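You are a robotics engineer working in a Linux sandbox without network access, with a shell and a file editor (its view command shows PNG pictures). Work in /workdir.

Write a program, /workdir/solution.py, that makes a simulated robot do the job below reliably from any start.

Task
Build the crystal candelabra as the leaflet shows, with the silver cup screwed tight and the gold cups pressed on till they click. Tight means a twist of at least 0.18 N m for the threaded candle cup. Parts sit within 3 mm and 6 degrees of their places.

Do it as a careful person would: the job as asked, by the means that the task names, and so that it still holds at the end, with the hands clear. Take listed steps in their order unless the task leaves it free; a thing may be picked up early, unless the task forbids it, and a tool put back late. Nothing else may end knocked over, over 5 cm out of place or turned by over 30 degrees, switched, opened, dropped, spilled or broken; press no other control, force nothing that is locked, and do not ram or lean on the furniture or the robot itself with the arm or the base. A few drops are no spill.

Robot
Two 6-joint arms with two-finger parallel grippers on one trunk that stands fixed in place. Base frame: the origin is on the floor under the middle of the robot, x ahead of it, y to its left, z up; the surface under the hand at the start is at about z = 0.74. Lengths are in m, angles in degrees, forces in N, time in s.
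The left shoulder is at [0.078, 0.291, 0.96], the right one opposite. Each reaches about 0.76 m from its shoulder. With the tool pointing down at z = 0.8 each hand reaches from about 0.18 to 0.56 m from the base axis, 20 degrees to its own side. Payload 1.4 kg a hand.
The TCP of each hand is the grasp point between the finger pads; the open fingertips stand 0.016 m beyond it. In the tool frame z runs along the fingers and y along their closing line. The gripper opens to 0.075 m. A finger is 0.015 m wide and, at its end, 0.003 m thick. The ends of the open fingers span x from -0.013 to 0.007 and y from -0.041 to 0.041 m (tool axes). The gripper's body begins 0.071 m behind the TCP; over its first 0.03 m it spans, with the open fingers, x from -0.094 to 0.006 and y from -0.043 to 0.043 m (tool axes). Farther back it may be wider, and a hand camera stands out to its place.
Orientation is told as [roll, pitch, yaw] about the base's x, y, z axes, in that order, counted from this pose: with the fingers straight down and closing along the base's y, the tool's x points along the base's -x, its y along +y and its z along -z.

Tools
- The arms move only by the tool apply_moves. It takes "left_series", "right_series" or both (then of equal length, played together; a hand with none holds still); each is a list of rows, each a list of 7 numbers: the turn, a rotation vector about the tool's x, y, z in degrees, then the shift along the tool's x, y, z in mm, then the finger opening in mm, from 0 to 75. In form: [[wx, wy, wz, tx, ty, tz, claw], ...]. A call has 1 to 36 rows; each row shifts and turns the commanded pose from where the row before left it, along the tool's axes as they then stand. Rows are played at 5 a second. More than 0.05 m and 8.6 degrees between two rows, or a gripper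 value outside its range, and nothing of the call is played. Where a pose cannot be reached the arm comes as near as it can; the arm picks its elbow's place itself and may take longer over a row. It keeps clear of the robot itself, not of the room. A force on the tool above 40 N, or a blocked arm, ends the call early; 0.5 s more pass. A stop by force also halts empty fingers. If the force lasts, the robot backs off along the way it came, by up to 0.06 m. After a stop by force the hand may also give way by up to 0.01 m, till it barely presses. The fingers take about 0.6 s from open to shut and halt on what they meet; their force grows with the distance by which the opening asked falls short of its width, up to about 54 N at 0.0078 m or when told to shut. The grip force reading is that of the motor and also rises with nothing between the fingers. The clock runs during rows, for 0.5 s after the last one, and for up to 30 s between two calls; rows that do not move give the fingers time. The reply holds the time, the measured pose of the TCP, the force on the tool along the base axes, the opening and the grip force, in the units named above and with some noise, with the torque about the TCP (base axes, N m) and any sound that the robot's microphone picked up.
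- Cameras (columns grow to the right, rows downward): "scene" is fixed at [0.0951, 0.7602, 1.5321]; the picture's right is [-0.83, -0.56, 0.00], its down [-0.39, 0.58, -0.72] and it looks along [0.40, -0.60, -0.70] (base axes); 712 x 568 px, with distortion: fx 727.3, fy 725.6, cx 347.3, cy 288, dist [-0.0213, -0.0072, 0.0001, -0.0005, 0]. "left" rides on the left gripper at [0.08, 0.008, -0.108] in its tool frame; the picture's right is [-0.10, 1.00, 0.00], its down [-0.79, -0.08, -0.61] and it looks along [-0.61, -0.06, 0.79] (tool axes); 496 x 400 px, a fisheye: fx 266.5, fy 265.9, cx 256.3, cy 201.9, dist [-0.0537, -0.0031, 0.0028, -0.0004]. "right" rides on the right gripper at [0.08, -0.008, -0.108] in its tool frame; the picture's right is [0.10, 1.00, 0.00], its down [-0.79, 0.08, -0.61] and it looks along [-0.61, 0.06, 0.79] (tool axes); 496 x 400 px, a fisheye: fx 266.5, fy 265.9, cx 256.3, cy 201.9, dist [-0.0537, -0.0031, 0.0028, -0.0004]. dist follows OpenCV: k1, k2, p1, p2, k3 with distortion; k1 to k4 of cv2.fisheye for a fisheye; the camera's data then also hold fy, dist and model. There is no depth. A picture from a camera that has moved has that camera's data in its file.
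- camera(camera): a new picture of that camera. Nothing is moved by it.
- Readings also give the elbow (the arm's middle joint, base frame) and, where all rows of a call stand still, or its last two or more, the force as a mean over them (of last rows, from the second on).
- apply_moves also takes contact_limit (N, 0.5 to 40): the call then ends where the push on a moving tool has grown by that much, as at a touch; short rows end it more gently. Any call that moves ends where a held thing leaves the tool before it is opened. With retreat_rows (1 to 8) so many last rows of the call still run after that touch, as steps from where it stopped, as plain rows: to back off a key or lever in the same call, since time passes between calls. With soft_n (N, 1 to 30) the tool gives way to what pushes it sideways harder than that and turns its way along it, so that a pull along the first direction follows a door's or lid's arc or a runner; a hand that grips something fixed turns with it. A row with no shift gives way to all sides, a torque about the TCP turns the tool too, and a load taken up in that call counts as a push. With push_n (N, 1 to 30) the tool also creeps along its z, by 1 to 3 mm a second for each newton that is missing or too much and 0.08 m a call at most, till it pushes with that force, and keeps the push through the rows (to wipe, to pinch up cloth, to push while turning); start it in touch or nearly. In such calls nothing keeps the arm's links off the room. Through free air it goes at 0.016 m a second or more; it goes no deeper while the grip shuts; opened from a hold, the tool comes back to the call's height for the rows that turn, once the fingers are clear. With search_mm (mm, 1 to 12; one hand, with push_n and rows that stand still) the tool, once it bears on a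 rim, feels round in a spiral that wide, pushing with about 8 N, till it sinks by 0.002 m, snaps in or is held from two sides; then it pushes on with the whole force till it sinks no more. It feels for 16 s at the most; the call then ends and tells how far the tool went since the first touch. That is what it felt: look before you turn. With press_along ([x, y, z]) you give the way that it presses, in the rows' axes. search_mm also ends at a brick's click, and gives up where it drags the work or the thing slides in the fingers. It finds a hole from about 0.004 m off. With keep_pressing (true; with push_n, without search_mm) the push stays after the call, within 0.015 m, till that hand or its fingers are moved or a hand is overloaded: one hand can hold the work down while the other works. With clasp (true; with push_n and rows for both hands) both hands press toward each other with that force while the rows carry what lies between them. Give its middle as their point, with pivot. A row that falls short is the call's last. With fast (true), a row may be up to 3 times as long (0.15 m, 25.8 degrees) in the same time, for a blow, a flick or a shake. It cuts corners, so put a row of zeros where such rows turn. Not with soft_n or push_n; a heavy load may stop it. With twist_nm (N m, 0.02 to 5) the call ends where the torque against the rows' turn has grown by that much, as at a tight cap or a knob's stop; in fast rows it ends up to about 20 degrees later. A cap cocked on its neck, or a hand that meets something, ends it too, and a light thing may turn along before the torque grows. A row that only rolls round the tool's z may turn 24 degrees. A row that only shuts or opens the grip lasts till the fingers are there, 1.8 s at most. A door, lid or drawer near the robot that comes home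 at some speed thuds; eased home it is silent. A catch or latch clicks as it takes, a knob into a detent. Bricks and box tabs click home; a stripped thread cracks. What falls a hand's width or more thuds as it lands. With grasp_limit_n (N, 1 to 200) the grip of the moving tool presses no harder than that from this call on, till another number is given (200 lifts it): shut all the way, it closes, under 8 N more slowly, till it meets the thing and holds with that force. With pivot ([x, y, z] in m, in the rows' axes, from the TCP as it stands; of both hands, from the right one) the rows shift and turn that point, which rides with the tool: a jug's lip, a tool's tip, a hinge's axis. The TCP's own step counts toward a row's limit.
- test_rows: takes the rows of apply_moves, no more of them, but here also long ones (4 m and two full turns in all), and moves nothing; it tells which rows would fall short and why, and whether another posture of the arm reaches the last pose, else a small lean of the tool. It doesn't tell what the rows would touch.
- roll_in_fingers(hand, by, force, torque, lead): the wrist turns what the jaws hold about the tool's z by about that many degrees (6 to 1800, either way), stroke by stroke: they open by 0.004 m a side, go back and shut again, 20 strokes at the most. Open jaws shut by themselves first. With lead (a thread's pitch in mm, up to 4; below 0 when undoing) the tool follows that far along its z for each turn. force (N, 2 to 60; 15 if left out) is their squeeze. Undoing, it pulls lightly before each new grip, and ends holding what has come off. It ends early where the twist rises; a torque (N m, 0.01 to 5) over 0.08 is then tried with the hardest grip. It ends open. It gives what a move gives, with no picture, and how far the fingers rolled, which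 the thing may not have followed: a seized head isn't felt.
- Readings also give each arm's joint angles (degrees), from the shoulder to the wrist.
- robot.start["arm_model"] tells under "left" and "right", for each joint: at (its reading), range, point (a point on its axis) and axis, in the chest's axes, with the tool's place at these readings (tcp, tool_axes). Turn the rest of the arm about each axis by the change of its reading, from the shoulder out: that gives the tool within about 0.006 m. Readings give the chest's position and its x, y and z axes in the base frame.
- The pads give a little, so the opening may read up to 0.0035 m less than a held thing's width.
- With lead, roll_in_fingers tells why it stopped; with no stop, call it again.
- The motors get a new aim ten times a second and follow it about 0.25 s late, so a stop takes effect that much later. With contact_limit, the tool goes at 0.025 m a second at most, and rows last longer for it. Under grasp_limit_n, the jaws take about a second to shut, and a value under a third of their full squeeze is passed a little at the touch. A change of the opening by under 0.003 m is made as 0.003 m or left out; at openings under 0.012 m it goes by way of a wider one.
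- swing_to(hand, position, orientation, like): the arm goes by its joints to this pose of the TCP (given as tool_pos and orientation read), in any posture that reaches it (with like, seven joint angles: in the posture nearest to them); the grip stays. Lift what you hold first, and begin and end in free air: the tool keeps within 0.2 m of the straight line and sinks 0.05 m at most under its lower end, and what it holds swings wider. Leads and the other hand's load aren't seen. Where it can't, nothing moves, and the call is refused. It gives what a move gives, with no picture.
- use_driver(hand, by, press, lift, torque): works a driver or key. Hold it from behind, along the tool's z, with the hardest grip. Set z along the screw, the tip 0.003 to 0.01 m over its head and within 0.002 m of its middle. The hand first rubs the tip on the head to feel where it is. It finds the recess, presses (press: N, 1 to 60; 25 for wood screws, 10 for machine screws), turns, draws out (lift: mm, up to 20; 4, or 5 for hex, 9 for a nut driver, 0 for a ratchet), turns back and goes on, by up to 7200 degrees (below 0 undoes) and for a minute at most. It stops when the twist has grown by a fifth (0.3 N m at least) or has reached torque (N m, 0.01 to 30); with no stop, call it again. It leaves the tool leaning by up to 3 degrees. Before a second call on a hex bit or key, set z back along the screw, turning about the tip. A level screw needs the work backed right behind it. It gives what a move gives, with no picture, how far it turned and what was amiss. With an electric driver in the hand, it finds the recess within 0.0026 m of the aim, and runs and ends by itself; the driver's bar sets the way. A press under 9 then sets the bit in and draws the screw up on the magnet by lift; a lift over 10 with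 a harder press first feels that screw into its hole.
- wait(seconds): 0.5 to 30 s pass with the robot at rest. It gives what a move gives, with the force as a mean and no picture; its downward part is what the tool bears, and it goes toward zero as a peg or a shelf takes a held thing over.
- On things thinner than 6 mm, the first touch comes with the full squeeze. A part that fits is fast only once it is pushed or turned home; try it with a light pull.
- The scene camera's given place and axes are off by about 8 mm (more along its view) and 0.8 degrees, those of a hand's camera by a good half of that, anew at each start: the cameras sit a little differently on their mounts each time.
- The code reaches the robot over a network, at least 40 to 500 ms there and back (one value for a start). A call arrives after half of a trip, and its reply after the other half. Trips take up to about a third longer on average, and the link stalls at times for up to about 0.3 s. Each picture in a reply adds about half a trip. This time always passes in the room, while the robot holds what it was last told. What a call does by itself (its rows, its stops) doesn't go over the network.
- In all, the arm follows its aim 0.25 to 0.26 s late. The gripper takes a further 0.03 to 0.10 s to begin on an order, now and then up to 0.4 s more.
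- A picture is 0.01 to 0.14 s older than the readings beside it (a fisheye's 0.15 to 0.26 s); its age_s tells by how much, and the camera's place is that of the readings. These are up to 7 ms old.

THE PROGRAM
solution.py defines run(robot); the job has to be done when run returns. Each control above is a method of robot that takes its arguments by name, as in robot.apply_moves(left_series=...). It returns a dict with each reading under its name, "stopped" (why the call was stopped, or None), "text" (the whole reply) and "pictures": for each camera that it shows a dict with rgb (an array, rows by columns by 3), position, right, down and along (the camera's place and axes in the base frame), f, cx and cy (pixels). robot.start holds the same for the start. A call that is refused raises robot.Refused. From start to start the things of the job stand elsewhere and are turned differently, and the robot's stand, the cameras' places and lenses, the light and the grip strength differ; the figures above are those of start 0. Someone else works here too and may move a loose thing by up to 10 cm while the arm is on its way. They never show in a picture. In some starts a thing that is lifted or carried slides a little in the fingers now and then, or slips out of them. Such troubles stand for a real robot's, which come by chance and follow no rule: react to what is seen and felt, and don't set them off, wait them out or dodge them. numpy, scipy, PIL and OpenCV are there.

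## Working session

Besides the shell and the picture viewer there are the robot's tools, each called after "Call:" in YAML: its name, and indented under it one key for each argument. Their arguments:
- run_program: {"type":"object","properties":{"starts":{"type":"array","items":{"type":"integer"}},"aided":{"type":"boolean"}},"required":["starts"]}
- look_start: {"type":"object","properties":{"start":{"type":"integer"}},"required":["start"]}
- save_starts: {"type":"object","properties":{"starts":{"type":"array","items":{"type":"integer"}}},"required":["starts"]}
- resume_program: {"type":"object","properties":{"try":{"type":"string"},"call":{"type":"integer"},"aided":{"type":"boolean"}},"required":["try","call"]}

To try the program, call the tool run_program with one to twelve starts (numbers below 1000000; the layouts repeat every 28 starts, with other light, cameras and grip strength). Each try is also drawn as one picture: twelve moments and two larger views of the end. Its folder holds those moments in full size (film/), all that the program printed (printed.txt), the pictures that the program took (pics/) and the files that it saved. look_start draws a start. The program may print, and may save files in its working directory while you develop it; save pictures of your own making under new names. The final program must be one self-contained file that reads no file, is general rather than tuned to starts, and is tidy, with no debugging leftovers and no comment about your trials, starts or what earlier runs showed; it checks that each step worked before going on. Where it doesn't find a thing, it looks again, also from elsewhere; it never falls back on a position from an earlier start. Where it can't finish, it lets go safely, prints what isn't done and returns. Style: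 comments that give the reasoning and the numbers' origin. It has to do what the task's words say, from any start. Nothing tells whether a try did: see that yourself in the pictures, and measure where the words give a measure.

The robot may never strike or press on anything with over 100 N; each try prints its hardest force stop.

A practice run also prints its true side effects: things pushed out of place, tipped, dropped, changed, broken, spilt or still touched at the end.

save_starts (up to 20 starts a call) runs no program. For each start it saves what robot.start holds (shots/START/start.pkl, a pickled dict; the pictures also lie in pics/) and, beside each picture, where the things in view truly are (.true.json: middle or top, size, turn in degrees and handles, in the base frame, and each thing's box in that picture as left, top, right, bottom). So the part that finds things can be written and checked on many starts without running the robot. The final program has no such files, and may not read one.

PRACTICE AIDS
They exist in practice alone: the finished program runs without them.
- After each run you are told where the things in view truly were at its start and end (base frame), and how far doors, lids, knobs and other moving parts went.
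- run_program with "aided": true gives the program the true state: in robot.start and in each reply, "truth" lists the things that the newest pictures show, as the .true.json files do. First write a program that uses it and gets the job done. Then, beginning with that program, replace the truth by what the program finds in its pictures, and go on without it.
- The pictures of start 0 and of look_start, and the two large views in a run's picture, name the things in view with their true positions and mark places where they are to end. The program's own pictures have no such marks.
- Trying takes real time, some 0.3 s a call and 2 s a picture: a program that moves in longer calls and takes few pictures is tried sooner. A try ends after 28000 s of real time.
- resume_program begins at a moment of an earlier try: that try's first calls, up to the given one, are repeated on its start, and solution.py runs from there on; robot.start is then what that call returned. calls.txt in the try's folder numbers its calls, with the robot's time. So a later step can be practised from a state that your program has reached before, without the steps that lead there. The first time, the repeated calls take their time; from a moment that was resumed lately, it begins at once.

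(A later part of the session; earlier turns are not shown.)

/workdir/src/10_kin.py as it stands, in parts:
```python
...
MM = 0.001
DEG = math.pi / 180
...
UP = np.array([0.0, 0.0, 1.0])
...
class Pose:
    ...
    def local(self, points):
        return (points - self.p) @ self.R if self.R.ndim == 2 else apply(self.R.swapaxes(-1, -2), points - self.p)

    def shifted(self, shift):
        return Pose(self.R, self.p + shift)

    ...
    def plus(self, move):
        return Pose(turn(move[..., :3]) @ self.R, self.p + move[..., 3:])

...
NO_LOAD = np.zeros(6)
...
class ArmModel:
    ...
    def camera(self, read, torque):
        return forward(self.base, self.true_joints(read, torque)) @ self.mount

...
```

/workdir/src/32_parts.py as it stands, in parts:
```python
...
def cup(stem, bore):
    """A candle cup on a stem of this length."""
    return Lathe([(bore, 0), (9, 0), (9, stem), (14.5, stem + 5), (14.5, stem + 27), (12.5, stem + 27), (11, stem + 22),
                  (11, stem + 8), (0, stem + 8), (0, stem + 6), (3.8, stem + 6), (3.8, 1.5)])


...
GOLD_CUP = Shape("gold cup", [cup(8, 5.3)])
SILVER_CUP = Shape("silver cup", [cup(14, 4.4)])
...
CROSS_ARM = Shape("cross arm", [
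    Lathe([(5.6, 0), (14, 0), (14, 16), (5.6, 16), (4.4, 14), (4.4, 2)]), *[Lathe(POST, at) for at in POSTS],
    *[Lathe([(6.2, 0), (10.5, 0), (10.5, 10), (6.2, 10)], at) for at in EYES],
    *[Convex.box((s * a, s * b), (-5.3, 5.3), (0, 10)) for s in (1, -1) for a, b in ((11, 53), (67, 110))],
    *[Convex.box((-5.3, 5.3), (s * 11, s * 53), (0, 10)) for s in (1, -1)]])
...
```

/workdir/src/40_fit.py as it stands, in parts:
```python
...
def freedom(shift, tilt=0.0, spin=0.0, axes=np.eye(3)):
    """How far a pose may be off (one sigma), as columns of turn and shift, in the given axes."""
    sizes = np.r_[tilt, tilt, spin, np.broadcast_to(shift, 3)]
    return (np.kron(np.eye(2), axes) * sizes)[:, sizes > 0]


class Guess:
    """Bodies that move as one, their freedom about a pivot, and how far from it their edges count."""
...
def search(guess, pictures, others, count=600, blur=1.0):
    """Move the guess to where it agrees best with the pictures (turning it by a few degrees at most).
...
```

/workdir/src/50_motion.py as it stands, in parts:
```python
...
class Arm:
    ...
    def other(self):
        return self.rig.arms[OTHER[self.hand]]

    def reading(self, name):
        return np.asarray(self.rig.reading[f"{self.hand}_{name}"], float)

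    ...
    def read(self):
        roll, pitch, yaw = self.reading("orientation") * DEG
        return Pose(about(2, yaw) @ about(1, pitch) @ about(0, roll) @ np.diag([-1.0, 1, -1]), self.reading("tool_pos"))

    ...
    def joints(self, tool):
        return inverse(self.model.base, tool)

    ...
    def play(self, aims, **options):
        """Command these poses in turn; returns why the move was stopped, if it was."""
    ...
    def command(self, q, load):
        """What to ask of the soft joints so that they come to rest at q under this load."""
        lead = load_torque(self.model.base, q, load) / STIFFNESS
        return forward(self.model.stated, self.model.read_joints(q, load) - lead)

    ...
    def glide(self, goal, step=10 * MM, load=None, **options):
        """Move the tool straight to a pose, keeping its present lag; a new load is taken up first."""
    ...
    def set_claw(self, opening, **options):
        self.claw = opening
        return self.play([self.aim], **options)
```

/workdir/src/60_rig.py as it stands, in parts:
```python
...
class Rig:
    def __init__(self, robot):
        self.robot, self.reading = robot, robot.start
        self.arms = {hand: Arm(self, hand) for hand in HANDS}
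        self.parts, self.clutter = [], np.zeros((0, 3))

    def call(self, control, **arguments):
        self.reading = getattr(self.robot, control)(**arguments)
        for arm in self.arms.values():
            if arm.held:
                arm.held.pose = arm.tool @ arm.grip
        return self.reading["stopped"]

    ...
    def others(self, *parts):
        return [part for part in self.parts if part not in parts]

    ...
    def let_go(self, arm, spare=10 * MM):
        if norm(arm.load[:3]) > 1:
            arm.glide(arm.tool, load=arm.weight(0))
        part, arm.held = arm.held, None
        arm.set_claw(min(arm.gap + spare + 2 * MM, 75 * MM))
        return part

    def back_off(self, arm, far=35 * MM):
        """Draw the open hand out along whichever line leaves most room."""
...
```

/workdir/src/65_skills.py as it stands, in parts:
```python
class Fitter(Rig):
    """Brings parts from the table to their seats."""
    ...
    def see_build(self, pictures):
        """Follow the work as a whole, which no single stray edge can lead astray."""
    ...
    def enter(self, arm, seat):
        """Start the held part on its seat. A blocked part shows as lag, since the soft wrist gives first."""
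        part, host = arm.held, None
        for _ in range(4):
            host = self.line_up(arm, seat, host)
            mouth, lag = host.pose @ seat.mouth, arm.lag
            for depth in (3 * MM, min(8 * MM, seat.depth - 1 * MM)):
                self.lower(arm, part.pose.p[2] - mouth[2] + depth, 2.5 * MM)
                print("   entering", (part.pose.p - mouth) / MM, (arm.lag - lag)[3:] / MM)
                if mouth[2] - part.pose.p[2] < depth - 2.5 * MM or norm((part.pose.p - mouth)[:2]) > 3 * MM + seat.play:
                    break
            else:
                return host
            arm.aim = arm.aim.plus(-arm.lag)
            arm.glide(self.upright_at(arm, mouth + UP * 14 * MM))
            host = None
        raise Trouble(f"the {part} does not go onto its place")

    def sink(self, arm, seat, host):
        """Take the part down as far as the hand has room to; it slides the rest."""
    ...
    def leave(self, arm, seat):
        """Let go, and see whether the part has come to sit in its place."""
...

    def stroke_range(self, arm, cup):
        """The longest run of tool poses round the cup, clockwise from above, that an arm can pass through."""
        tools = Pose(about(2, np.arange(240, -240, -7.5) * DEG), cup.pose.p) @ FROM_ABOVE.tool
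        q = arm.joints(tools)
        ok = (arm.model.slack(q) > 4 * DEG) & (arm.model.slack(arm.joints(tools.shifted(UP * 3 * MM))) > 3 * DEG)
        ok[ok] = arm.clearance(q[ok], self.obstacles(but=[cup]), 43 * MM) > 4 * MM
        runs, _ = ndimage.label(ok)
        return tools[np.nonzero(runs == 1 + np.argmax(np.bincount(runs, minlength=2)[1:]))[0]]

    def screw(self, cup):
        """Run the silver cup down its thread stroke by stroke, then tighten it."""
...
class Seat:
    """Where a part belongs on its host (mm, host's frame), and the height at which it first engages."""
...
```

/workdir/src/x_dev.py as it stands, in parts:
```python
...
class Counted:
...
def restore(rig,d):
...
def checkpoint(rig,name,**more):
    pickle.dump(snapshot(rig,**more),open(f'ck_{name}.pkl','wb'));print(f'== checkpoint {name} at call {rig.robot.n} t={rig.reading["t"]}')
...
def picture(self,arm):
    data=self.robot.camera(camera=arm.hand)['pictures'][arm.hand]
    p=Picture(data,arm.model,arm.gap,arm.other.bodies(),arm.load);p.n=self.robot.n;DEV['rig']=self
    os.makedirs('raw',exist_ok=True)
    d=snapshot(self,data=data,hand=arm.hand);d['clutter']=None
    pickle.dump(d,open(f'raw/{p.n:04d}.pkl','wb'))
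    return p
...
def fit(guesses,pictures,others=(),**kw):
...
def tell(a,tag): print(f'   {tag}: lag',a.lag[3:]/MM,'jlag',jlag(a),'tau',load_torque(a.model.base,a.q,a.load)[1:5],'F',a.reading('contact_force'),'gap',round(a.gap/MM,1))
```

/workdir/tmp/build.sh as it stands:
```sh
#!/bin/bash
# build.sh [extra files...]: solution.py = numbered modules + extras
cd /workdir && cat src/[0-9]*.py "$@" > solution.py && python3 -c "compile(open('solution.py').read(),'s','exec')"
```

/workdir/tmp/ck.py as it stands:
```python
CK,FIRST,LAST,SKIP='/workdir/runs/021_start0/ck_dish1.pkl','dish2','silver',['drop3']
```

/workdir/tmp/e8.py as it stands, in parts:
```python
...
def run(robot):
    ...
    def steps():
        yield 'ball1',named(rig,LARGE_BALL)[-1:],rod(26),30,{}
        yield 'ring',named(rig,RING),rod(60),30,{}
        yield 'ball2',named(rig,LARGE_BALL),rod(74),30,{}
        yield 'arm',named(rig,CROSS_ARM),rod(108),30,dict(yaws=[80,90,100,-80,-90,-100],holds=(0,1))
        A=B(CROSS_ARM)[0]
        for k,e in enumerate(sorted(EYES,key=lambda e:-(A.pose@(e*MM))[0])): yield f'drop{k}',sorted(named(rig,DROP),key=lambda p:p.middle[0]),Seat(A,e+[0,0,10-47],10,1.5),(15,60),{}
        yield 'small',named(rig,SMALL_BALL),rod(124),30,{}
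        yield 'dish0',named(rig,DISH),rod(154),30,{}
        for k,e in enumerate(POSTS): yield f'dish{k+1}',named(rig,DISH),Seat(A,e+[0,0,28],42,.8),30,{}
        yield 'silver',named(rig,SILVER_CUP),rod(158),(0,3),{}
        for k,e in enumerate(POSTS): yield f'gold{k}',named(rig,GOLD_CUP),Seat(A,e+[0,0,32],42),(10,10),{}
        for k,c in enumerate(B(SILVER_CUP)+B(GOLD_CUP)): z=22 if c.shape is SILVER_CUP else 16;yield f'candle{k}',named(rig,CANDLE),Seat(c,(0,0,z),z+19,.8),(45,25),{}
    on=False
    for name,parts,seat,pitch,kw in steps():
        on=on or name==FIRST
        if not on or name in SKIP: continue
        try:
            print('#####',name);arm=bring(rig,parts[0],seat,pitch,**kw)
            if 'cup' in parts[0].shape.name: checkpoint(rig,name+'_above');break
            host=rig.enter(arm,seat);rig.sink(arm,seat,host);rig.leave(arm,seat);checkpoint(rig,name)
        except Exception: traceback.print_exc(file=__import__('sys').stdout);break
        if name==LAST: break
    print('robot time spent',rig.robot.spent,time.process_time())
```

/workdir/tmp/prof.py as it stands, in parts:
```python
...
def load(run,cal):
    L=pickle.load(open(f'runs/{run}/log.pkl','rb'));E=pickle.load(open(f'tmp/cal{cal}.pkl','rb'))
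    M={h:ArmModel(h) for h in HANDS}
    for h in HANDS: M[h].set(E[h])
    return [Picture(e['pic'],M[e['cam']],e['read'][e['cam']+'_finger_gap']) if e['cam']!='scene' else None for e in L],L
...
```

Call:
resume_program:
  try: "024_start0"
  call: 357
  aided: true

```text
start 0: the program ran to its end; ended at 773 s after 59 calls; force stops 0; side effects: candelabra cup is still touched; picture: runs/027_start0/film.png
truly, at the start (base frame, m): candelabra foot middle [0.593, 0.098, 0.825], turned 177.0 degrees; large crystal ball middle [0.558, 0.48, 0.757], turned 179.0 degrees; spacer ring middle [0.503, -0.009, 0.747], turned 154.0 degrees; large crystal ball middle [0.494, -0.072, 0.757], turned -54.0 degrees; cross arm middle [0.375, 0.275, 0.761], turned -90.0 degrees; small crystal ball middle [0.494, 0.473, 0.755], turned 12.0 degrees; drip dish middle [0.405, -0.082, 0.746], turned 130.0 degrees; drip dish middle [0.264, -0.048, 0.746], turned -59.0 degrees; drip dish middle [0.314, -0.134, 0.746], turned -173.0 degrees; taper candle middle [0.579, -0.202, 0.798], turned -92.0 degrees; taper candle middle [0.577, -0.263, 0.798], turned -92.0 degrees; taper candle middle [0.574, -0.325, 0.798], turned -92.0 degrees; crystal drop middle [0.505, 0.294, 0.746], turned -125.0 degrees; crystal drop middle [0.456, 0.045, 0.746], turned 74.0 degrees; crystal drop middle [0.727, 0.462, 0.746], turned -122.0 degrees; crystal drop middle [0.627, 0.453, 0.746], turned 91.0 degrees
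truly, at the end (base frame, m): candelabra foot middle [0.355, 0.026, 0.825], turned 153.0 degrees; large crystal ball middle [0.355, 0.026, 0.831], turned 130.0 degrees; spacer ring middle [0.355, 0.026, 0.807], turned 169.0 degrees; large crystal ball middle [0.356, 0.026, 0.783], turned -30.0 degrees; cross arm middle [0.355, 0.026, 0.869], turned -101.0 degrees; small crystal ball middle [0.355, 0.027, 0.879], turned -49.0 degrees; drip dish middle [0.356, 0.026, 0.9], turned 159.0 degrees; drip dish middle [0.333, -0.091, 0.882], turned -20.0 degrees; drip dish middle [0.377, 0.144, 0.882], turned 170.0 degrees; taper candle middle [0.579, -0.202, 0.798], turned -92.0 degrees; taper candle middle [0.577, -0.263, 0.798], turned -92.0 degrees; taper candle middle [0.574, -0.325, 0.798], turned -92.0 degrees; crystal drop middle [0.365, 0.086, 0.841], turned -14.0 degrees; crystal drop middle [0.414, 0.016, 0.841], turned -49.0 degrees; crystal drop middle [0.727, 0.462, 0.746], turned -122.0 degrees; crystal drop middle [0.627, 0.453, 0.746], turned 91.0 degrees
   fit@[361] foot s=0.44 n=1162 d=[-0.34  0.08 -0.47] r=[0. 0. 0.]; cross arm s=0.47 n=1490 d=[ 0.26 -0.12  0.29] r=[-0.08 -0.25 -0.2 ]
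   [365] apply_moves: stopped in row 3 (left hand): the torque grew by the amount asked; the commanded pose is now the measured one
   twist 0.22: lag [-0.4   2.22  0.69] jlag [-0.08  0.3  -0.6   0.73  0.24  2.13] tau [0. 0. 0. 0.] F [ 1.  -1.   1.3] gap 27.2
   twist 0.33: lag [-0.48  2.26  0.92] jlag [-0.15  0.35 -0.72  0.85  0.24  2.66] tau [0. 0. 0. 0.] F [-3.9  1.6  0.7] gap 27.2
   twist 0.39: lag [-0.31  2.62  1.03] jlag [-0.16  0.17 -0.46  0.66  0.2   3.26] tau [0. 0. 0. 0.] F [-3.5  2.4  0.8] gap 27.2
== checkpoint screwed at call 374 t=699.5
PLAN gold cup 2.19 right 0 -120 [0. 0. 6.] True 7.6
   fit@[376] gold cup s=0.44 n=227 d=[-0.31 -0.01  0.  ] r=[ 0.   0.  -0.4]
   lifted: lag [ 1.45 -0.49  1.38] jlag [-0.09 -0.3  -0.04 -0.02 -0.14 -0.13] tau [ 0.12  0.03 -0.07  0.03] F [-0.2  1.   0.1] gap 27.9
   fit@[381] gold cup s=0.60 n=214 d=[-1.55  0.67  0.49] r=[-0.75  0.73  0.55]
   fit@[384, 385] gold cup s=0.59 n=553 d=[-0.36  0.36 -1.47] r=[-0.08  0.13 -0.14]
   fit@[393, 394] gold cup s=0.55 n=459 d=[0.09 0.62 0.29] r=[ 0.07  0.55 -0.77]
   taken over 18 [1.  0.  9.5]
== checkpoint gold_above at call 397 t=753.3
   fit@[398, 399] foot s=0.42 n=1812 d=[ 0.48 -0.15  0.76] r=[0. 0. 0.]; cross arm s=0.50 n=2657 d=[ 0.33 -0.01 -0.47] r=[-0.14 -0.12 -0.21]
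   fit@[398, 399] gold cup s=0.51 n=469 d=[-0.37  0.8   1.43] r=[-0.47 -0.43 -0.  ]; cross arm s=0.43 n=162 d=[-0.33 -0.07 -0.1 ] r=[0. 0. 0.]
   fit@[401, 402] gold cup s=0.46 n=479 d=[-0.52  0.23  0.58] r=[0.19 0.16 0.01]; cross arm s=0.36 n=136 d=[-0.02  0.39 -0.09] r=[0. 0. 0.]
  at [-0.33  0.91  0.23] [ 0.8  -0.92  0.2 ] [ 2.8 -4.4  0.3]
  at [-0.09 -0.11 -0.87] [ 0.6   0.06 -0.2 ] [ 2.2 -2.   0.2]
  at [ 0.75 -0.03 -1.45] [-0.2  -0.06 -1.1 ] [-1.   0.2 -0.8]
  at [ 0.31 -0.69 -2.38] [ 0.2   0.61 -1.7 ] [-3.5  4.6 -1.9]
  at [-0.09 -0.17 -3.87] [ 0.6   0.09 -1.7 ] [-2.2  3.7 -0.5]
  at [-0.09  0.16 -5.67] [ 0.6  -0.23 -1.39] [ 0.5 -0.9  0.8]
  at [ 0.52  0.49 -6.96] [-0.01 -0.55 -1.59] [ 0.2 -0.6  0.6]
  at [ 0.01  0.09 -7.17] [ 0.49 -0.18 -2.89] [ 2.4 -2.8  3.7]
   fit@[414, 415] gold cup s=0.53 n=463 d=[-0.19  0.21 -0.21] r=[-0.14 -0.11 -0.  ]; cross arm s=0.52 n=66 d=[-0.14  0.04 -0.02] r=[0. 0. 0.]
== checkpoint touch at call 416 t=770.9
```

```bash
cd /workdir; head -16 runs/027_start0/printed.txt | cut -c1-200
```

```text
   fit@[361] foot s=0.44 n=1162 d=[-0.34  0.08 -0.47] r=[0. 0. 0.]; cross arm s=0.47 n=1490 d=[ 0.26 -0.12  0.29] r=[-0.08 -0.25 -0.2 ]
   [365] apply_moves: stopped in row 3 (left hand): the torque grew by the amount asked; the commanded pose is now the measured one
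   twist 0.22: lag [-0.4   2.22  0.69] jlag [-0.08  0.3  -0.6   0.73  0.24  2.13] tau [0. 0. 0. 0.] F [ 1.  -1.   1.3] gap 27.2
   twist 0.33: lag [-0.48  2.26  0.92] jlag [-0.15  0.35 -0.72  0.85  0.24  2.66] tau [0. 0. 0. 0.] F [-3.9  1.6  0.7] gap 27.2
   twist 0.39: lag [-0.31  2.62  1.03] jlag [-0.16  0.17 -0.46  0.66  0.2   3.26] tau [0. 0. 0. 0.] F [-3.5  2.4  0.8] gap 27.2
== checkpoint screwed at call 374 t=699.5
PLAN gold cup 2.19 right 0 -120 [0. 0. 6.] True 7.6
   fit@[376] gold cup s=0.44 n=227 d=[-0.31 -0.01  0.  ] r=[ 0.   0.  -0.4]
   lifted: lag [ 1.45 -0.49  1.38] jlag [-0.09 -0.3  -0.04 -0.02 -0.14 -0.13] tau [ 0.12  0.03 -0.07  0.03] F [-0.2  1.   0.1] gap 27.9
   fit@[381] gold cup s=0.60 n=214 d=[-1.55  0.67  0.49] r=[-0.75  0.73  0.55]
   fit@[384, 385] gold cup s=0.59 n=553 d=[-0.36  0.36 -1.47] r=[-0.08  0.13 -0.14]
   fit@[393, 394] gold cup s=0.55 n=459 d=[0.09 0.62 0.29] r=[ 0.07  0.55 -0.77]
   taken over 18 [1.  0.  9.5]
== checkpoint gold_above at call 397 t=753.3
   fit@[398, 399] foot s=0.42 n=1812 d=[ 0.48 -0.15  0.76] r=[0. 0. 0.]; cross arm s=0.50 n=2657 d=[ 0.33 -0.01 -0.47] r=[-0.14 -0.12 -0.21]
   fit@[398, 399] gold cup s=0.51 n=469 d=[-0.37  0.8   1.43] r=[-0.47 -0.43 -0.  ]; cross arm s=0.43 n=162 d=[-0.33 -0.07 -0.1 ] r=[0. 0. 0.]
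```

```bash
cd /workdir; cat > tmp/e13.py <<'E'
def truth(rig,hand,word):
    r=rig.robot.camera(camera=hand)
    for t in r.get('truth') or []:
        if any(w in t['name'] for w in word): print('   truth',{k:v for k,v in t.items() if k not in('box','size')})
def run(robot):
    rig=Fitter(Counted(robot));restore(rig,pickle.load(open('/workdir/runs/027_start0/ck_touch.pkl','rb')));L,R=rig.arms['left'],rig.arms['right']
    arm=L if L.held else R;part=arm.held;p0=part.pose.p;arm.set_claw(0,grasp_limit_n=45);tool=arm.tool;q=arm.q;lag=arm.lag
    for F in range(3,28,3):
        arm.load=np.r_[UP*F,arm.grip.p];aim=arm.command(q,arm.load).plus(lag)
        arm.play([aim]*3);print(F,(part.pose.p-p0)/MM,'F',arm.reading('contact_force'),rig.reading.get(arm.hand+'_mean force'),[k for k in rig.reading if not k.startswith(('left','right','chest'))])
        if 'click' in rig.reading['text']: print(rig.reading['text'][-200:]);break
    truth(rig,arm.other.hand,['cup','foot'])
    arm.load=NO_LOAD;arm.play([arm.command(q,arm.load)]*2);rig.let_go(arm);rig.back_off(arm);truth(rig,arm.hand,['cup','foot']);truth(rig,arm.other.hand,['cup','foot'])
    g=Guess([part],freedom(np.array([1,1,3])*MM,2*DEG));P=[rig.picture(L),rig.picture(R)];rig.see_build(P);search(g,P,rig.others(part));fit([g],P,rig.others(part))
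    A=[p for p in rig.parts if p.shape is CROSS_ARM][0];print(A.pose.local(part.pose.p)/MM);part.built,part.host=True,A;checkpoint(rig,'pressed')
E
tmp/build.sh src/x_dev.py tmp/e13.py
```

```text
(no output)
```

Call:
resume_program:
  try: "027_start0"
  call: 416
  aided: true

```text
start 0: the program ran to its end; ended at 793 s after 18 calls; force stops 0; side effects: none; picture: runs/028_start0/film.png
truly, at the start (base frame, m): candelabra foot middle [0.593, 0.098, 0.825], turned 177.0 degrees; large crystal ball middle [0.558, 0.48, 0.757], turned 179.0 degrees; spacer ring middle [0.503, -0.009, 0.747], turned 154.0 degrees; large crystal ball middle [0.494, -0.072, 0.757], turned -54.0 degrees; cross arm middle [0.375, 0.275, 0.761], turned -90.0 degrees; small crystal ball middle [0.494, 0.473, 0.755], turned 12.0 degrees; drip dish middle [0.405, -0.082, 0.746], turned 130.0 degrees; drip dish middle [0.264, -0.048, 0.746], turned -59.0 degrees; drip dish middle [0.314, -0.134, 0.746], turned -173.0 degrees; taper candle middle [0.579, -0.202, 0.798], turned -92.0 degrees; taper candle middle [0.577, -0.263, 0.798], turned -92.0 degrees; taper candle middle [0.574, -0.325, 0.798], turned -92.0 degrees; crystal drop middle [0.505, 0.294, 0.746], turned -125.0 degrees; crystal drop middle [0.456, 0.045, 0.746], turned 74.0 degrees; crystal drop middle [0.727, 0.462, 0.746], turned -122.0 degrees; crystal drop middle [0.627, 0.453, 0.746], turned 91.0 degrees
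truly, at the end (base frame, m): candelabra foot middle [0.355, 0.026, 0.825], turned 154.0 degrees; large crystal ball middle [0.355, 0.026, 0.831], turned 130.0 degrees; spacer ring middle [0.355, 0.026, 0.807], turned 169.0 degrees; large crystal ball middle [0.356, 0.026, 0.783], turned -29.0 degrees; cross arm middle [0.355, 0.026, 0.869], turned -101.0 degrees; small crystal ball middle [0.355, 0.027, 0.879], turned -49.0 degrees; drip dish middle [0.356, 0.026, 0.9], turned 159.0 degrees; drip dish middle [0.333, -0.091, 0.882], turned -20.0 degrees; drip dish middle [0.377, 0.144, 0.882], turned 170.0 degrees; taper candle middle [0.579, -0.202, 0.798], turned -92.0 degrees; taper candle middle [0.577, -0.263, 0.798], turned -92.0 degrees; taper candle middle [0.574, -0.325, 0.798], turned -92.0 degrees; crystal drop middle [0.365, 0.086, 0.841], turned -14.0 degrees; crystal drop middle [0.414, 0.016, 0.841], turned -49.0 degrees; crystal drop middle [0.727, 0.462, 0.746], turned -122.0 degrees; crystal drop middle [0.627, 0.453, 0.746], turned 91.0 degrees
3 [ 0.16 -0.09 -0.  ] F [-2.8  2.9  2.5] [-1.31, 1.88, 3.78] ['stopped', 'text', 't', 'truth', 'pictures']
6 [ 0.73 -0.06 -0.28] F [ 1.  -1.7 10. ] [1.0, -1.73, 9.54] ['stopped', 'text', 't', 'truth', 'pictures']
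   [420] apply_moves: heard: snap
9 [ 1.12  0.14 -0.9 ] F [ 0.7 -2.7 10.1] [0.94, -1.71, 11.0] ['stopped', 'text', 't', 'heard', 'truth', 'pictures']
12 [ 1.04 -0.19 -0.78] F [ 1.1 -1.6 13.9] [1.04, -1.72, 13.56] ['stopped', 'text', 't', 'truth', 'pictures']
15 [ 1.27 -0.19 -0.64] F [ 0.1 -0.5 15.2] [0.47, -1.17, 15.55] ['stopped', 'text', 't', 'truth', 'pictures']
18 [ 1.24 -0.38 -0.83] F [ 0.4 -1.1 18.4] [0.94, -1.31, 19.04] ['stopped', 'text', 't', 'truth', 'pictures']
21 [ 0.81 -0.62 -1.43] F [-0.1 -1.5 20.5] [-0.06, 0.14, 20.03] ['stopped', 'text', 't', 'truth', 'pictures']
24 [ 0.63  0.22 -2.71] F [-0.3 -0.8 21. ] [-0.26, -0.52, 21.34] ['stopped', 'text', 't', 'truth', 'pictures']
27 [-0.06  0.56 -3.1 ] F [-0.8  1.8 21.2] [-1.03, 0.31, 21.5] ['stopped', 'text', 't', 'truth', 'pictures']
   truth {'name': 'candelabra foot', 'centre': [0.355, 0.026, 0.825], 'yaw': 154.0, 'tilt': 0, 'foot_top_z': [0.74, 0.91]}
   truth {'name': 'candelabra foot', 'centre': [0.355, 0.026, 0.825], 'yaw': 154.0, 'tilt': 0, 'foot_top_z': [0.74, 0.91]}
   truth {'name': 'candelabra foot', 'centre': [0.355, 0.026, 0.825], 'yaw': 154.0, 'tilt': 0, 'foot_top_z': [0.74, 0.91]}
   fit@[433, 434] foot s=0.45 n=1923 d=[-0.45 -0.01  0.36] r=[0. 0. 0.]; cross arm s=0.50 n=2330 d=[ 0.48  0.16 -0.29] r=[ 0.05  0.02 -0.05]
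   fit@[433, 434] gold cup s=0.45 n=741 d=[0.44 0.02 1.54] r=[0.11 0.04 0.  ]
[120.04  -1.    33.93]
== checkpoint pressed at call 434 t=791.4
```

```bash
cd /workdir
python3 - <<'E'
p='src/65_skills.py';s=open(p).read()
s=s.replace('''    def stroke_range(''','''    def press(self, arm):
        """Push a gold cup straight down its peg until it clicks.

        That takes some 10 N; at about 21 N the foot would tip over its rim.
        """
        arm.set_claw(0, grasp_limit_n=45)
        tool, lag = arm.tool, arm.lag * [1, 1, 1, 1, 1, 0]
        for push in (4, 7, 10, 12, 14, 16, 18, 19.5):
            if "snap" in self.heard:
                break
            tool = tool.shifted(UP * (arm.tool.p - tool.p)[2])
            arm.load = np.r_[UP * push, arm.grip.p]
            arm.play([arm.command(arm.joints(tool), arm.load).plus(lag)] * 3)
            tell(arm, f"push {push}")
        arm.glide(arm.tool, load=NO_LOAD)

    def stroke_range(''')
open(p,'w').write(s)
p='src/60_rig.py';s=open(p).read()
s=s.replace('''        self.parts, self.clutter = [], np.zeros((0, 3))
''','''        self.parts, self.clutter, self.heard = [], np.zeros((0, 3)), ""
''').replace('''        for arm in self.arms.values():
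            if arm.held:
                arm.held.pose''','''        self.heard += str(self.reading.get("heard", ""))
        for arm in self.arms.values():
            if arm.held:
                arm.held.pose''')
open(p,'w').write(s)
p='tmp/e8.py';s=open(p).read()
s=s.replace("Seat(A,e+[0,0,32],42),(10,10)","Seat(A,e+[0,0,34],42),(20,25)").replace("rod(158),(0,3)","rod(163),(20,25)")
s=s.replace("""            if 'cup' in parts[0].shape.name: checkpoint(rig,name+'_above');break
            host=rig.enter(arm,seat);rig.sink(arm,seat,host);rig.leave(arm,seat);checkpoint(rig,name)""","""            rig.heard='';host=rig.enter(arm,seat);rig.sink(arm,seat,host)
            if parts[0].shape is GOLD_CUP: rig.press(arm)
            rig.leave(arm,seat)
            if parts[0].shape is SILVER_CUP: rig.screw(parts[0])
            checkpoint(rig,name)""")
open(p,'w').write(s)
p='src/65_skills.py';s=open(p).read()
s=s.replace("for depth in (3 * MM, min(8 * MM, seat.depth - 1 * MM)):","for depth in (3 * MM, min(8 * MM, seat.depth - 1.5 * MM)):")
open(p,'w').write(s)
E
echo "CK,FIRST,LAST,SKIP='/workdir/runs/028_start0/ck_pressed.pkl','gold1','candle2',[]" > tmp/ck.py; tmp/build.sh src/x_dev.py tmp/e8.py tmp/ck.py
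```

```text
(no output)
```

Call:
resume_program:
  try: "028_start0"
  call: 434

```text
start 0: the program ran to its end; ended at 996 s after 108 calls; force stops 0; side effects: none; picture: runs/029_start0/film.png
truly, at the start (base frame, m): candelabra foot middle [0.593, 0.098, 0.825], turned 177.0 degrees; large crystal ball middle [0.558, 0.48, 0.757], turned 179.0 degrees; spacer ring middle [0.503, -0.009, 0.747], turned 154.0 degrees; large crystal ball middle [0.494, -0.072, 0.757], turned -54.0 degrees; cross arm middle [0.375, 0.275, 0.761], turned -90.0 degrees; small crystal ball middle [0.494, 0.473, 0.755], turned 12.0 degrees; drip dish middle [0.405, -0.082, 0.746], turned 130.0 degrees; drip dish middle [0.264, -0.048, 0.746], turned -59.0 degrees; drip dish middle [0.314, -0.134, 0.746], turned -173.0 degrees; taper candle middle [0.579, -0.202, 0.798], turned -92.0 degrees; taper candle middle [0.577, -0.263, 0.798], turned -92.0 degrees; taper candle middle [0.574, -0.325, 0.798], turned -92.0 degrees; crystal drop middle [0.505, 0.294, 0.746], turned -125.0 degrees; crystal drop middle [0.456, 0.045, 0.746], turned 74.0 degrees; crystal drop middle [0.727, 0.462, 0.746], turned -122.0 degrees; crystal drop middle [0.627, 0.453, 0.746], turned 91.0 degrees
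truly, at the end (base frame, m): candelabra foot middle [0.355, 0.026, 0.825], turned 154.0 degrees; large crystal ball middle [0.355, 0.026, 0.831], turned 130.0 degrees; spacer ring middle [0.355, 0.026, 0.807], turned 169.0 degrees; large crystal ball middle [0.356, 0.026, 0.783], turned -29.0 degrees; cross arm middle [0.355, 0.026, 0.869], turned -101.0 degrees; small crystal ball middle [0.355, 0.027, 0.879], turned -49.0 degrees; drip dish middle [0.356, 0.026, 0.9], turned 159.0 degrees; drip dish middle [0.333, -0.091, 0.882], turned -20.0 degrees; drip dish middle [0.377, 0.144, 0.882], turned 170.0 degrees; taper candle middle [0.355, 0.026, 0.971], turned -49.0 degrees; taper candle middle [0.333, -0.092, 0.947], turned -50.0 degrees; taper candle middle [0.377, 0.144, 0.947], turned -29.0 degrees; crystal drop middle [0.365, 0.086, 0.841], turned -14.0 degrees; crystal drop middle [0.414, 0.016, 0.841], turned -49.0 degrees; crystal drop middle [0.727, 0.462, 0.746], turned -122.0 degrees; crystal drop middle [0.627, 0.453, 0.746], turned 91.0 degrees
ndle1
PLAN candle 0.04 right 0 42 [-2.  0.  1.] False 2.7
   fit@[501] candle s=0.47 n=391 d=[-0.6  0.5  0. ] r=[0. 0. 0.]
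   lifted: lag [ 1.53 -0.29  2.48] jlag [-0.02 -0.12 -0.28  0.11 -0.13  0.13] tau [0.12 0.09 0.03 0.  ] F [ 5.4  0.6 -1.2] gap 20.1
   fit@[506] candle s=0.59 n=324 d=[-2.11  0.69  0.93] r=[-0.46  2.12  0.  ]
   fit@[509, 510] foot s=0.49 n=1029 d=[-0.3  -0.19  0.16] r=[0. 0. 0.]; cross arm s=0.50 n=3128 d=[-0.15 -0.03 -0.08] r=[0.12 0.37 0.21]
   fit@[509, 510] candle s=0.44 n=562 d=[0.13 0.76 1.45] r=[ 3.74 -3.63  0.01]; gold cup s=0.53 n=571 d=[ 0.07 -0.23 -0.33] r=[0. 0. 0.]
   fit@[512, 513] candle s=0.48 n=542 d=[ 0.05  0.12 -0.4 ] r=[ 0.22 -0.07 -0.  ]; gold cup s=0.52 n=468 d=[ 0.23 -0.27 -0.16] r=[0. 0. 0.]
   entering [ 0.35 -0.21 -2.59] [-0.73 -0.09 -0.41]
   entering [ 0.    0.29 -6.93] [-0.25 -0.38 -1.53]
   room for 11 of 12
   sunk [ 0.16 -0.06  0.35] [ 0.2   0.2  -0.93]
   fit@[520, 521] foot s=0.40 n=987 d=[-0.26  0.05  0.13] r=[0. 0. 0.]; cross arm s=0.49 n=2868 d=[-0.06  0.05 -0.02] r=[ 0.05  0.01 -0.02]
   fit@[520, 521] candle s=0.47 n=642 d=[-0.31  0.02 -3.44] r=[ 0.47 -0.24  0.  ]
   SEATED candle [-0.23  0.81 -3.29] 0.7
== checkpoint candle1 at call 521 t=954.4
##### candle2
PLAN candle 0.04 right 0 42 [-2.  0.  1.] False 2.6
   fit@[523] candle s=0.46 n=396 d=[-1.2   0.83  0.  ] r=[0. 0. 0.]
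   lifted: lag [0.34 0.76 1.61] jlag [ 0.14 -0.24  0.15 -0.21 -0.26  0.37] tau [ 0.12  0.09  0.03 -0.  ] F [ 1.7 -0.2 -2.5] gap 20.1
   fit@[528] candle s=0.58 n=312 d=[-0.02  1.45  2.  ] r=[ 0.47 -2.51 -0.05]
   fit@[531, 532] foot s=0.37 n=878 d=[ 0.58 -0.27 -0.35] r=[0. 0. 0.]; cross arm s=0.44 n=2166 d=[ 0.07 -0.02  0.02] r=[-0.21 -0.55 -0.52]
   fit@[531, 532] candle s=0.53 n=592 d=[0.69 1.53 0.06] r=[-0.25  0.09 -0.02]; gold cup s=0.44 n=607 d=[-0.26 -0.38 -0.05] r=[0. 0. 0.]
   fit@[534, 535] candle s=0.59 n=592 d=[0.77 2.25 0.11] r=[-2.25  1.58  0.02]; gold cup s=0.43 n=548 d=[ 0.23 -0.06 -0.2 ] r=[0. 0. 0.]
   entering [-0.69 -0.43 -4.84] [0.67 0.38 1.91]
   entering [-0.39 -0.64 -7.44] [0.36 0.61 1.35]
   room for 11 of 12
   sunk [-0.51 -0.04 -0.26] [ 0.01 -0.37  0.7 ]
   fit@[541, 542] foot s=0.39 n=1649 d=[0.25 0.09 0.02] r=[0. 0. 0.]; cross arm s=0.45 n=2406 d=[ 0.22 -0.13 -0.07] r=[-0.19  0.04 -0.05]
   fit@[541, 542] candle s=0.54 n=637 d=[-0.35 -0.02 -3.03] r=[-0.12 -0.86  0.  ]
   SEATED candle [-0.4   0.65 -3.01] 0.1
== checkpoint candle2 at call 542 t=995.5
robot time spent 130.615061044693 28.022281425
```

```bash
cd /workdir; grep -v "fit@" runs/029_start0/printed.txt | cut -c1-160 | head -30
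```

```text
##### gold1
PLAN gold cup 2.61 right 0 138 [1.  0.  9.5] True 8.9
   lifted: lag [0.28 0.47 2.21] jlag [ 0.02 -0.21 -0.15  0.26  0.09 -0.25] tau [0.27 0.17 0.06 0.02] F [ 3.4  2.4 -2.3] gap 28.2
   taken over 18 [1.  0.  9.5]
   entering [ 0.38 -0.47 -2.87] [-0.59  0.73 -0.14]
   entering [-0.09 -0.57 -6.85] [-0.09  0.81  0.23]
   room for 0 of 1
   sunk [-0.06 -0.58  1.15] [-0.48 -0.09 -1.09]
   push 4: lag [-0.39 -0.17  0.08] jlag [ 0.02  0.06 -0.1   0.17  0.01 -0.65] tau [-1.37 -1.11 -0.13 -0.  ] F [2.2 0.4 4.2] gap 26.9
   push 7: lag [-0.9  -0.57  0.15] jlag [-0.11 -0.12  0.12 -0.    0.12 -0.79] tau [-2.39 -1.93 -0.22 -0.01] F [ 2.1 -0.3  6.5] gap 26.9
   push 10: lag [-0.93 -0.31 -0.06] jlag [-0.02 -0.23  0.32 -0.19 -0.   -0.7 ] tau [-3.42 -2.76 -0.31 -0.01] F [-2.1  1.4  6.3] gap 26.9
   push 12: lag [-0.29 -0.32  0.27] jlag [ 0.02 -0.03 -0.02  0.06 -0.01 -0.66] tau [-4.1  -3.32 -0.38 -0.01] F [1.2 0.2 9.3] gap 26.9
   [471] apply_moves: heard: snap
   push 14: lag [-1.13 -1.    0.76] jlag [-0.13 -0.32  0.24 -0.11 -0.01 -0.72] tau [-4.78 -3.86 -0.42 -0.01] F [ 0.4 -0.1 10.1] gap 26.9
   SEATED gold cup [-0.11  0.55 -0.52] 1.1
== checkpoint gold1 at call 476 t=874.2
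##### candle0
PLAN candle 0.04 right 0 42 [-2.  0.  1.] False 2.8
   lifted: lag [ 0.36 -0.02  1.28] jlag [-0.11 -0.14  0.   -0.03  0.29  0.11] tau [0.12 0.09 0.03 0.  ] F [-0.3  0.6 -2.3] gap 20.1
   entering [-0.42  0.32 -2.78] [ 0.67 -0.67 -0.24]
   entering [-0.79  0.09 -7.48] [ 1.05 -0.44 -0.75]
   room for 11 of 12
   sunk [-0.61  0.61  0.97] [1.66 0.74 0.85]
   SEATED candle [-1.07  0.43 -2.69] 0.9
== checkpoint candle0 at call 499 t=915.5
##### candle1
PLAN candle 0.04 right 0 42 [-2.  0.  1.] False 2.7
   lifted: lag [ 1.53 -0.29  2.48] jlag [-0.02 -0.12 -0.28  0.11 -0.13  0.13] tau [0.12 0.09 0.03 0.  ] F [ 5.4  0.6 -1.2] gap 20.1
   entering [ 0.35 -0.21 -2.59] [-0.73 -0.09 -0.41]
   entering [ 0.    0.29 -6.93] [-0.25 -0.38 -1.53]
```

```bash
cd /workdir
sed -i 's/(11, stem + 8), (0, stem + 8), (0, stem + 6), (3.8, stem + 6), (3.8, 1.5)/(11, stem + 5), (0, stem + 5), (0, stem + 2), (3.8, stem + 2), (3.8, 1.5)/' src/32_parts.py; ls runs/029_start0/film; cat tmp/e5.py | head -40; cat tmp/prof.py
```

```text
00_772s.png
01_772s.png
02_813s.png
03_813s.png
04_856s.png
05_856s.png
06_903s.png
07_903s.png
08_951s.png
09_951s.png
10_996s.png
11_996s.png
def run(robot):
    import os
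    print(os.path.exists('/workdir/tmp/cal0.pkl'),os.getcwd())
    b=Bot(robot);L,Rr=b.arm['left'],b.arm['right']
    L.jmove(ori(0,-20,20),[.33,.5,1.0])
    a=Rr;a.jmove(ori(0,-40,45),[.36,0,.97])
    q0=ik('right',a.R,a.p);log=[]
    def step(q,hold=1):
        r=a.play([fk('right',q)]*(1+hold));R,p=a.read()
        log.append((q.copy(),ik('right',R,p),a.q(),r['right_contact_force'],r['t']))
    q=q0.copy()
    for d in [.1]*6+[-.1]*10+[.1]*8+[-.5,.5,-.5,.5,1,-1,1,-1,0,0]:
        q+=np.radians(d)*np.array([1,1,1,2,2,2]);step(q)
    pickle.dump(log,open('fr.pkl','wb'))
    # nearness of the hands
    for name,oR,oL,gR,gL in (('face',ori(0,-70,70),ori(0,-70,-70)@rz(rad(90)),29,50),('right angle',ori(0,-60,45),ori(0,-60,-45)@rz(rad(60)),29,50)):
        c=np.array([.38,0,.98]);Rr.grip=gR;L.grip=gL
        Rr.jmove(oR,c);L.jmove(oL,c-oL[:,2]*.12)
        for d in (.08,.06,.05,.04,.03,.02):
            R0,p0=L.R,L.p;rows=L.rows([(oL,c-oL[:,2]*d)]);L.R,L.p=R0,p0
            print(name,d,robot.test_rows(left_series=rows)['text'][:300])
            r=L.line(oL,c-oL[:,2]*d,step=.01,contact_limit=10)
            print('   ',np.round((L.read()[1]-L.p)*1000,1),r['stopped'],r['left_contact_force'])
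            if r['stopped']: print(r['text']);break
        b.shot('left');b.shot('right')
        L.line(oL,c-oL[:,2]*.12)
    b.save()
import sys;sys.path.insert(0,'tmp')
from lib import *
def load(run,cal):
    L=pickle.load(open(f'runs/{run}/log.pkl','rb'));E=pickle.load(open(f'tmp/cal{cal}.pkl','rb'))
    M={h:ArmModel(h) for h in HANDS}
    for h in HANDS: M[h].set(E[h])
    return [Picture(e['pic'],M[e['cam']],e['read'][e['cam']+'_finger_gap']) if e['cam']!='scene' else None for e in L],L
def slab(p,o,ax,ru,rv,px=10,side=None,gain=1):
    o=np.array(o,float);ax=unit(np.array(ax,float));u=unit(np.cross(ax,p.camera.p-o)) if side is None else np.array(side,float)
    a=np.arange(ru[0],ru[1],1/px);b=np.arange(rv[1],rv[0],-1/px)
    m=p.project(o+a[None,:,None]*u*MM+b[:,None,None]*ax*MM).astype('f4');im=cv2.remap(p.rgb,m[...,0],m[...,1],cv2.INTER_CUBIC)
    im=np.clip(im*float(gain),0,255).astype('u1');st=5 if px>=8 else 10
    for v in range(-200,200,st):
        c=int(round((v-ru[0])*px));r=int(round((rv[1]-v)*px))
        if 0<=c<im.shape[1]: im[::6,c]=(255,0,0);cv2.putText(im,str(v),(c+1,im.shape[0]-4),0,.38,(0,255,255))
        if 0<=r<im.shape[0]: im[r,::6]=(255,0,0);cv2.putText(im,str(v),(1,r-2),0,.38,(0,255,255))
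    return im
NAMES={'candelabra foot':FOOT,'large crystal ball':LARGE_BALL,'spacer ring':RING,'cross arm':CROSS_ARM,'small crystal ball':SMALL_BALL,'drip dish':DISH,'taper candle':CANDLE,'crystal drop':DROP}
def truth_body(t):
    sh=NAMES.get(t['name'])
    if sh is None: return None
    R=about(2,t['yaw']*DEG)@about(1,t['tilt']*DEG)
    return Body(sh,Pose(R,np.array(t['centre'])-R@sh.middle))
def good_views(b,P,n=12):
    sc=[(visible_edges([b],p,[])[2].sum()/norm(p.camera.p-b.middle),i) for i,p in enumerate(P) if p is not None]
    return [P[i] for s,i in sorted(sc)[::-1][:n] if s>0]
def grid(*ns): return np.stack(np.meshgrid(*[np.linspace(-2,2,n) if n>1 else [0.] for n in ns],indexing='ij'),-1).reshape(-1,len(ns))
```

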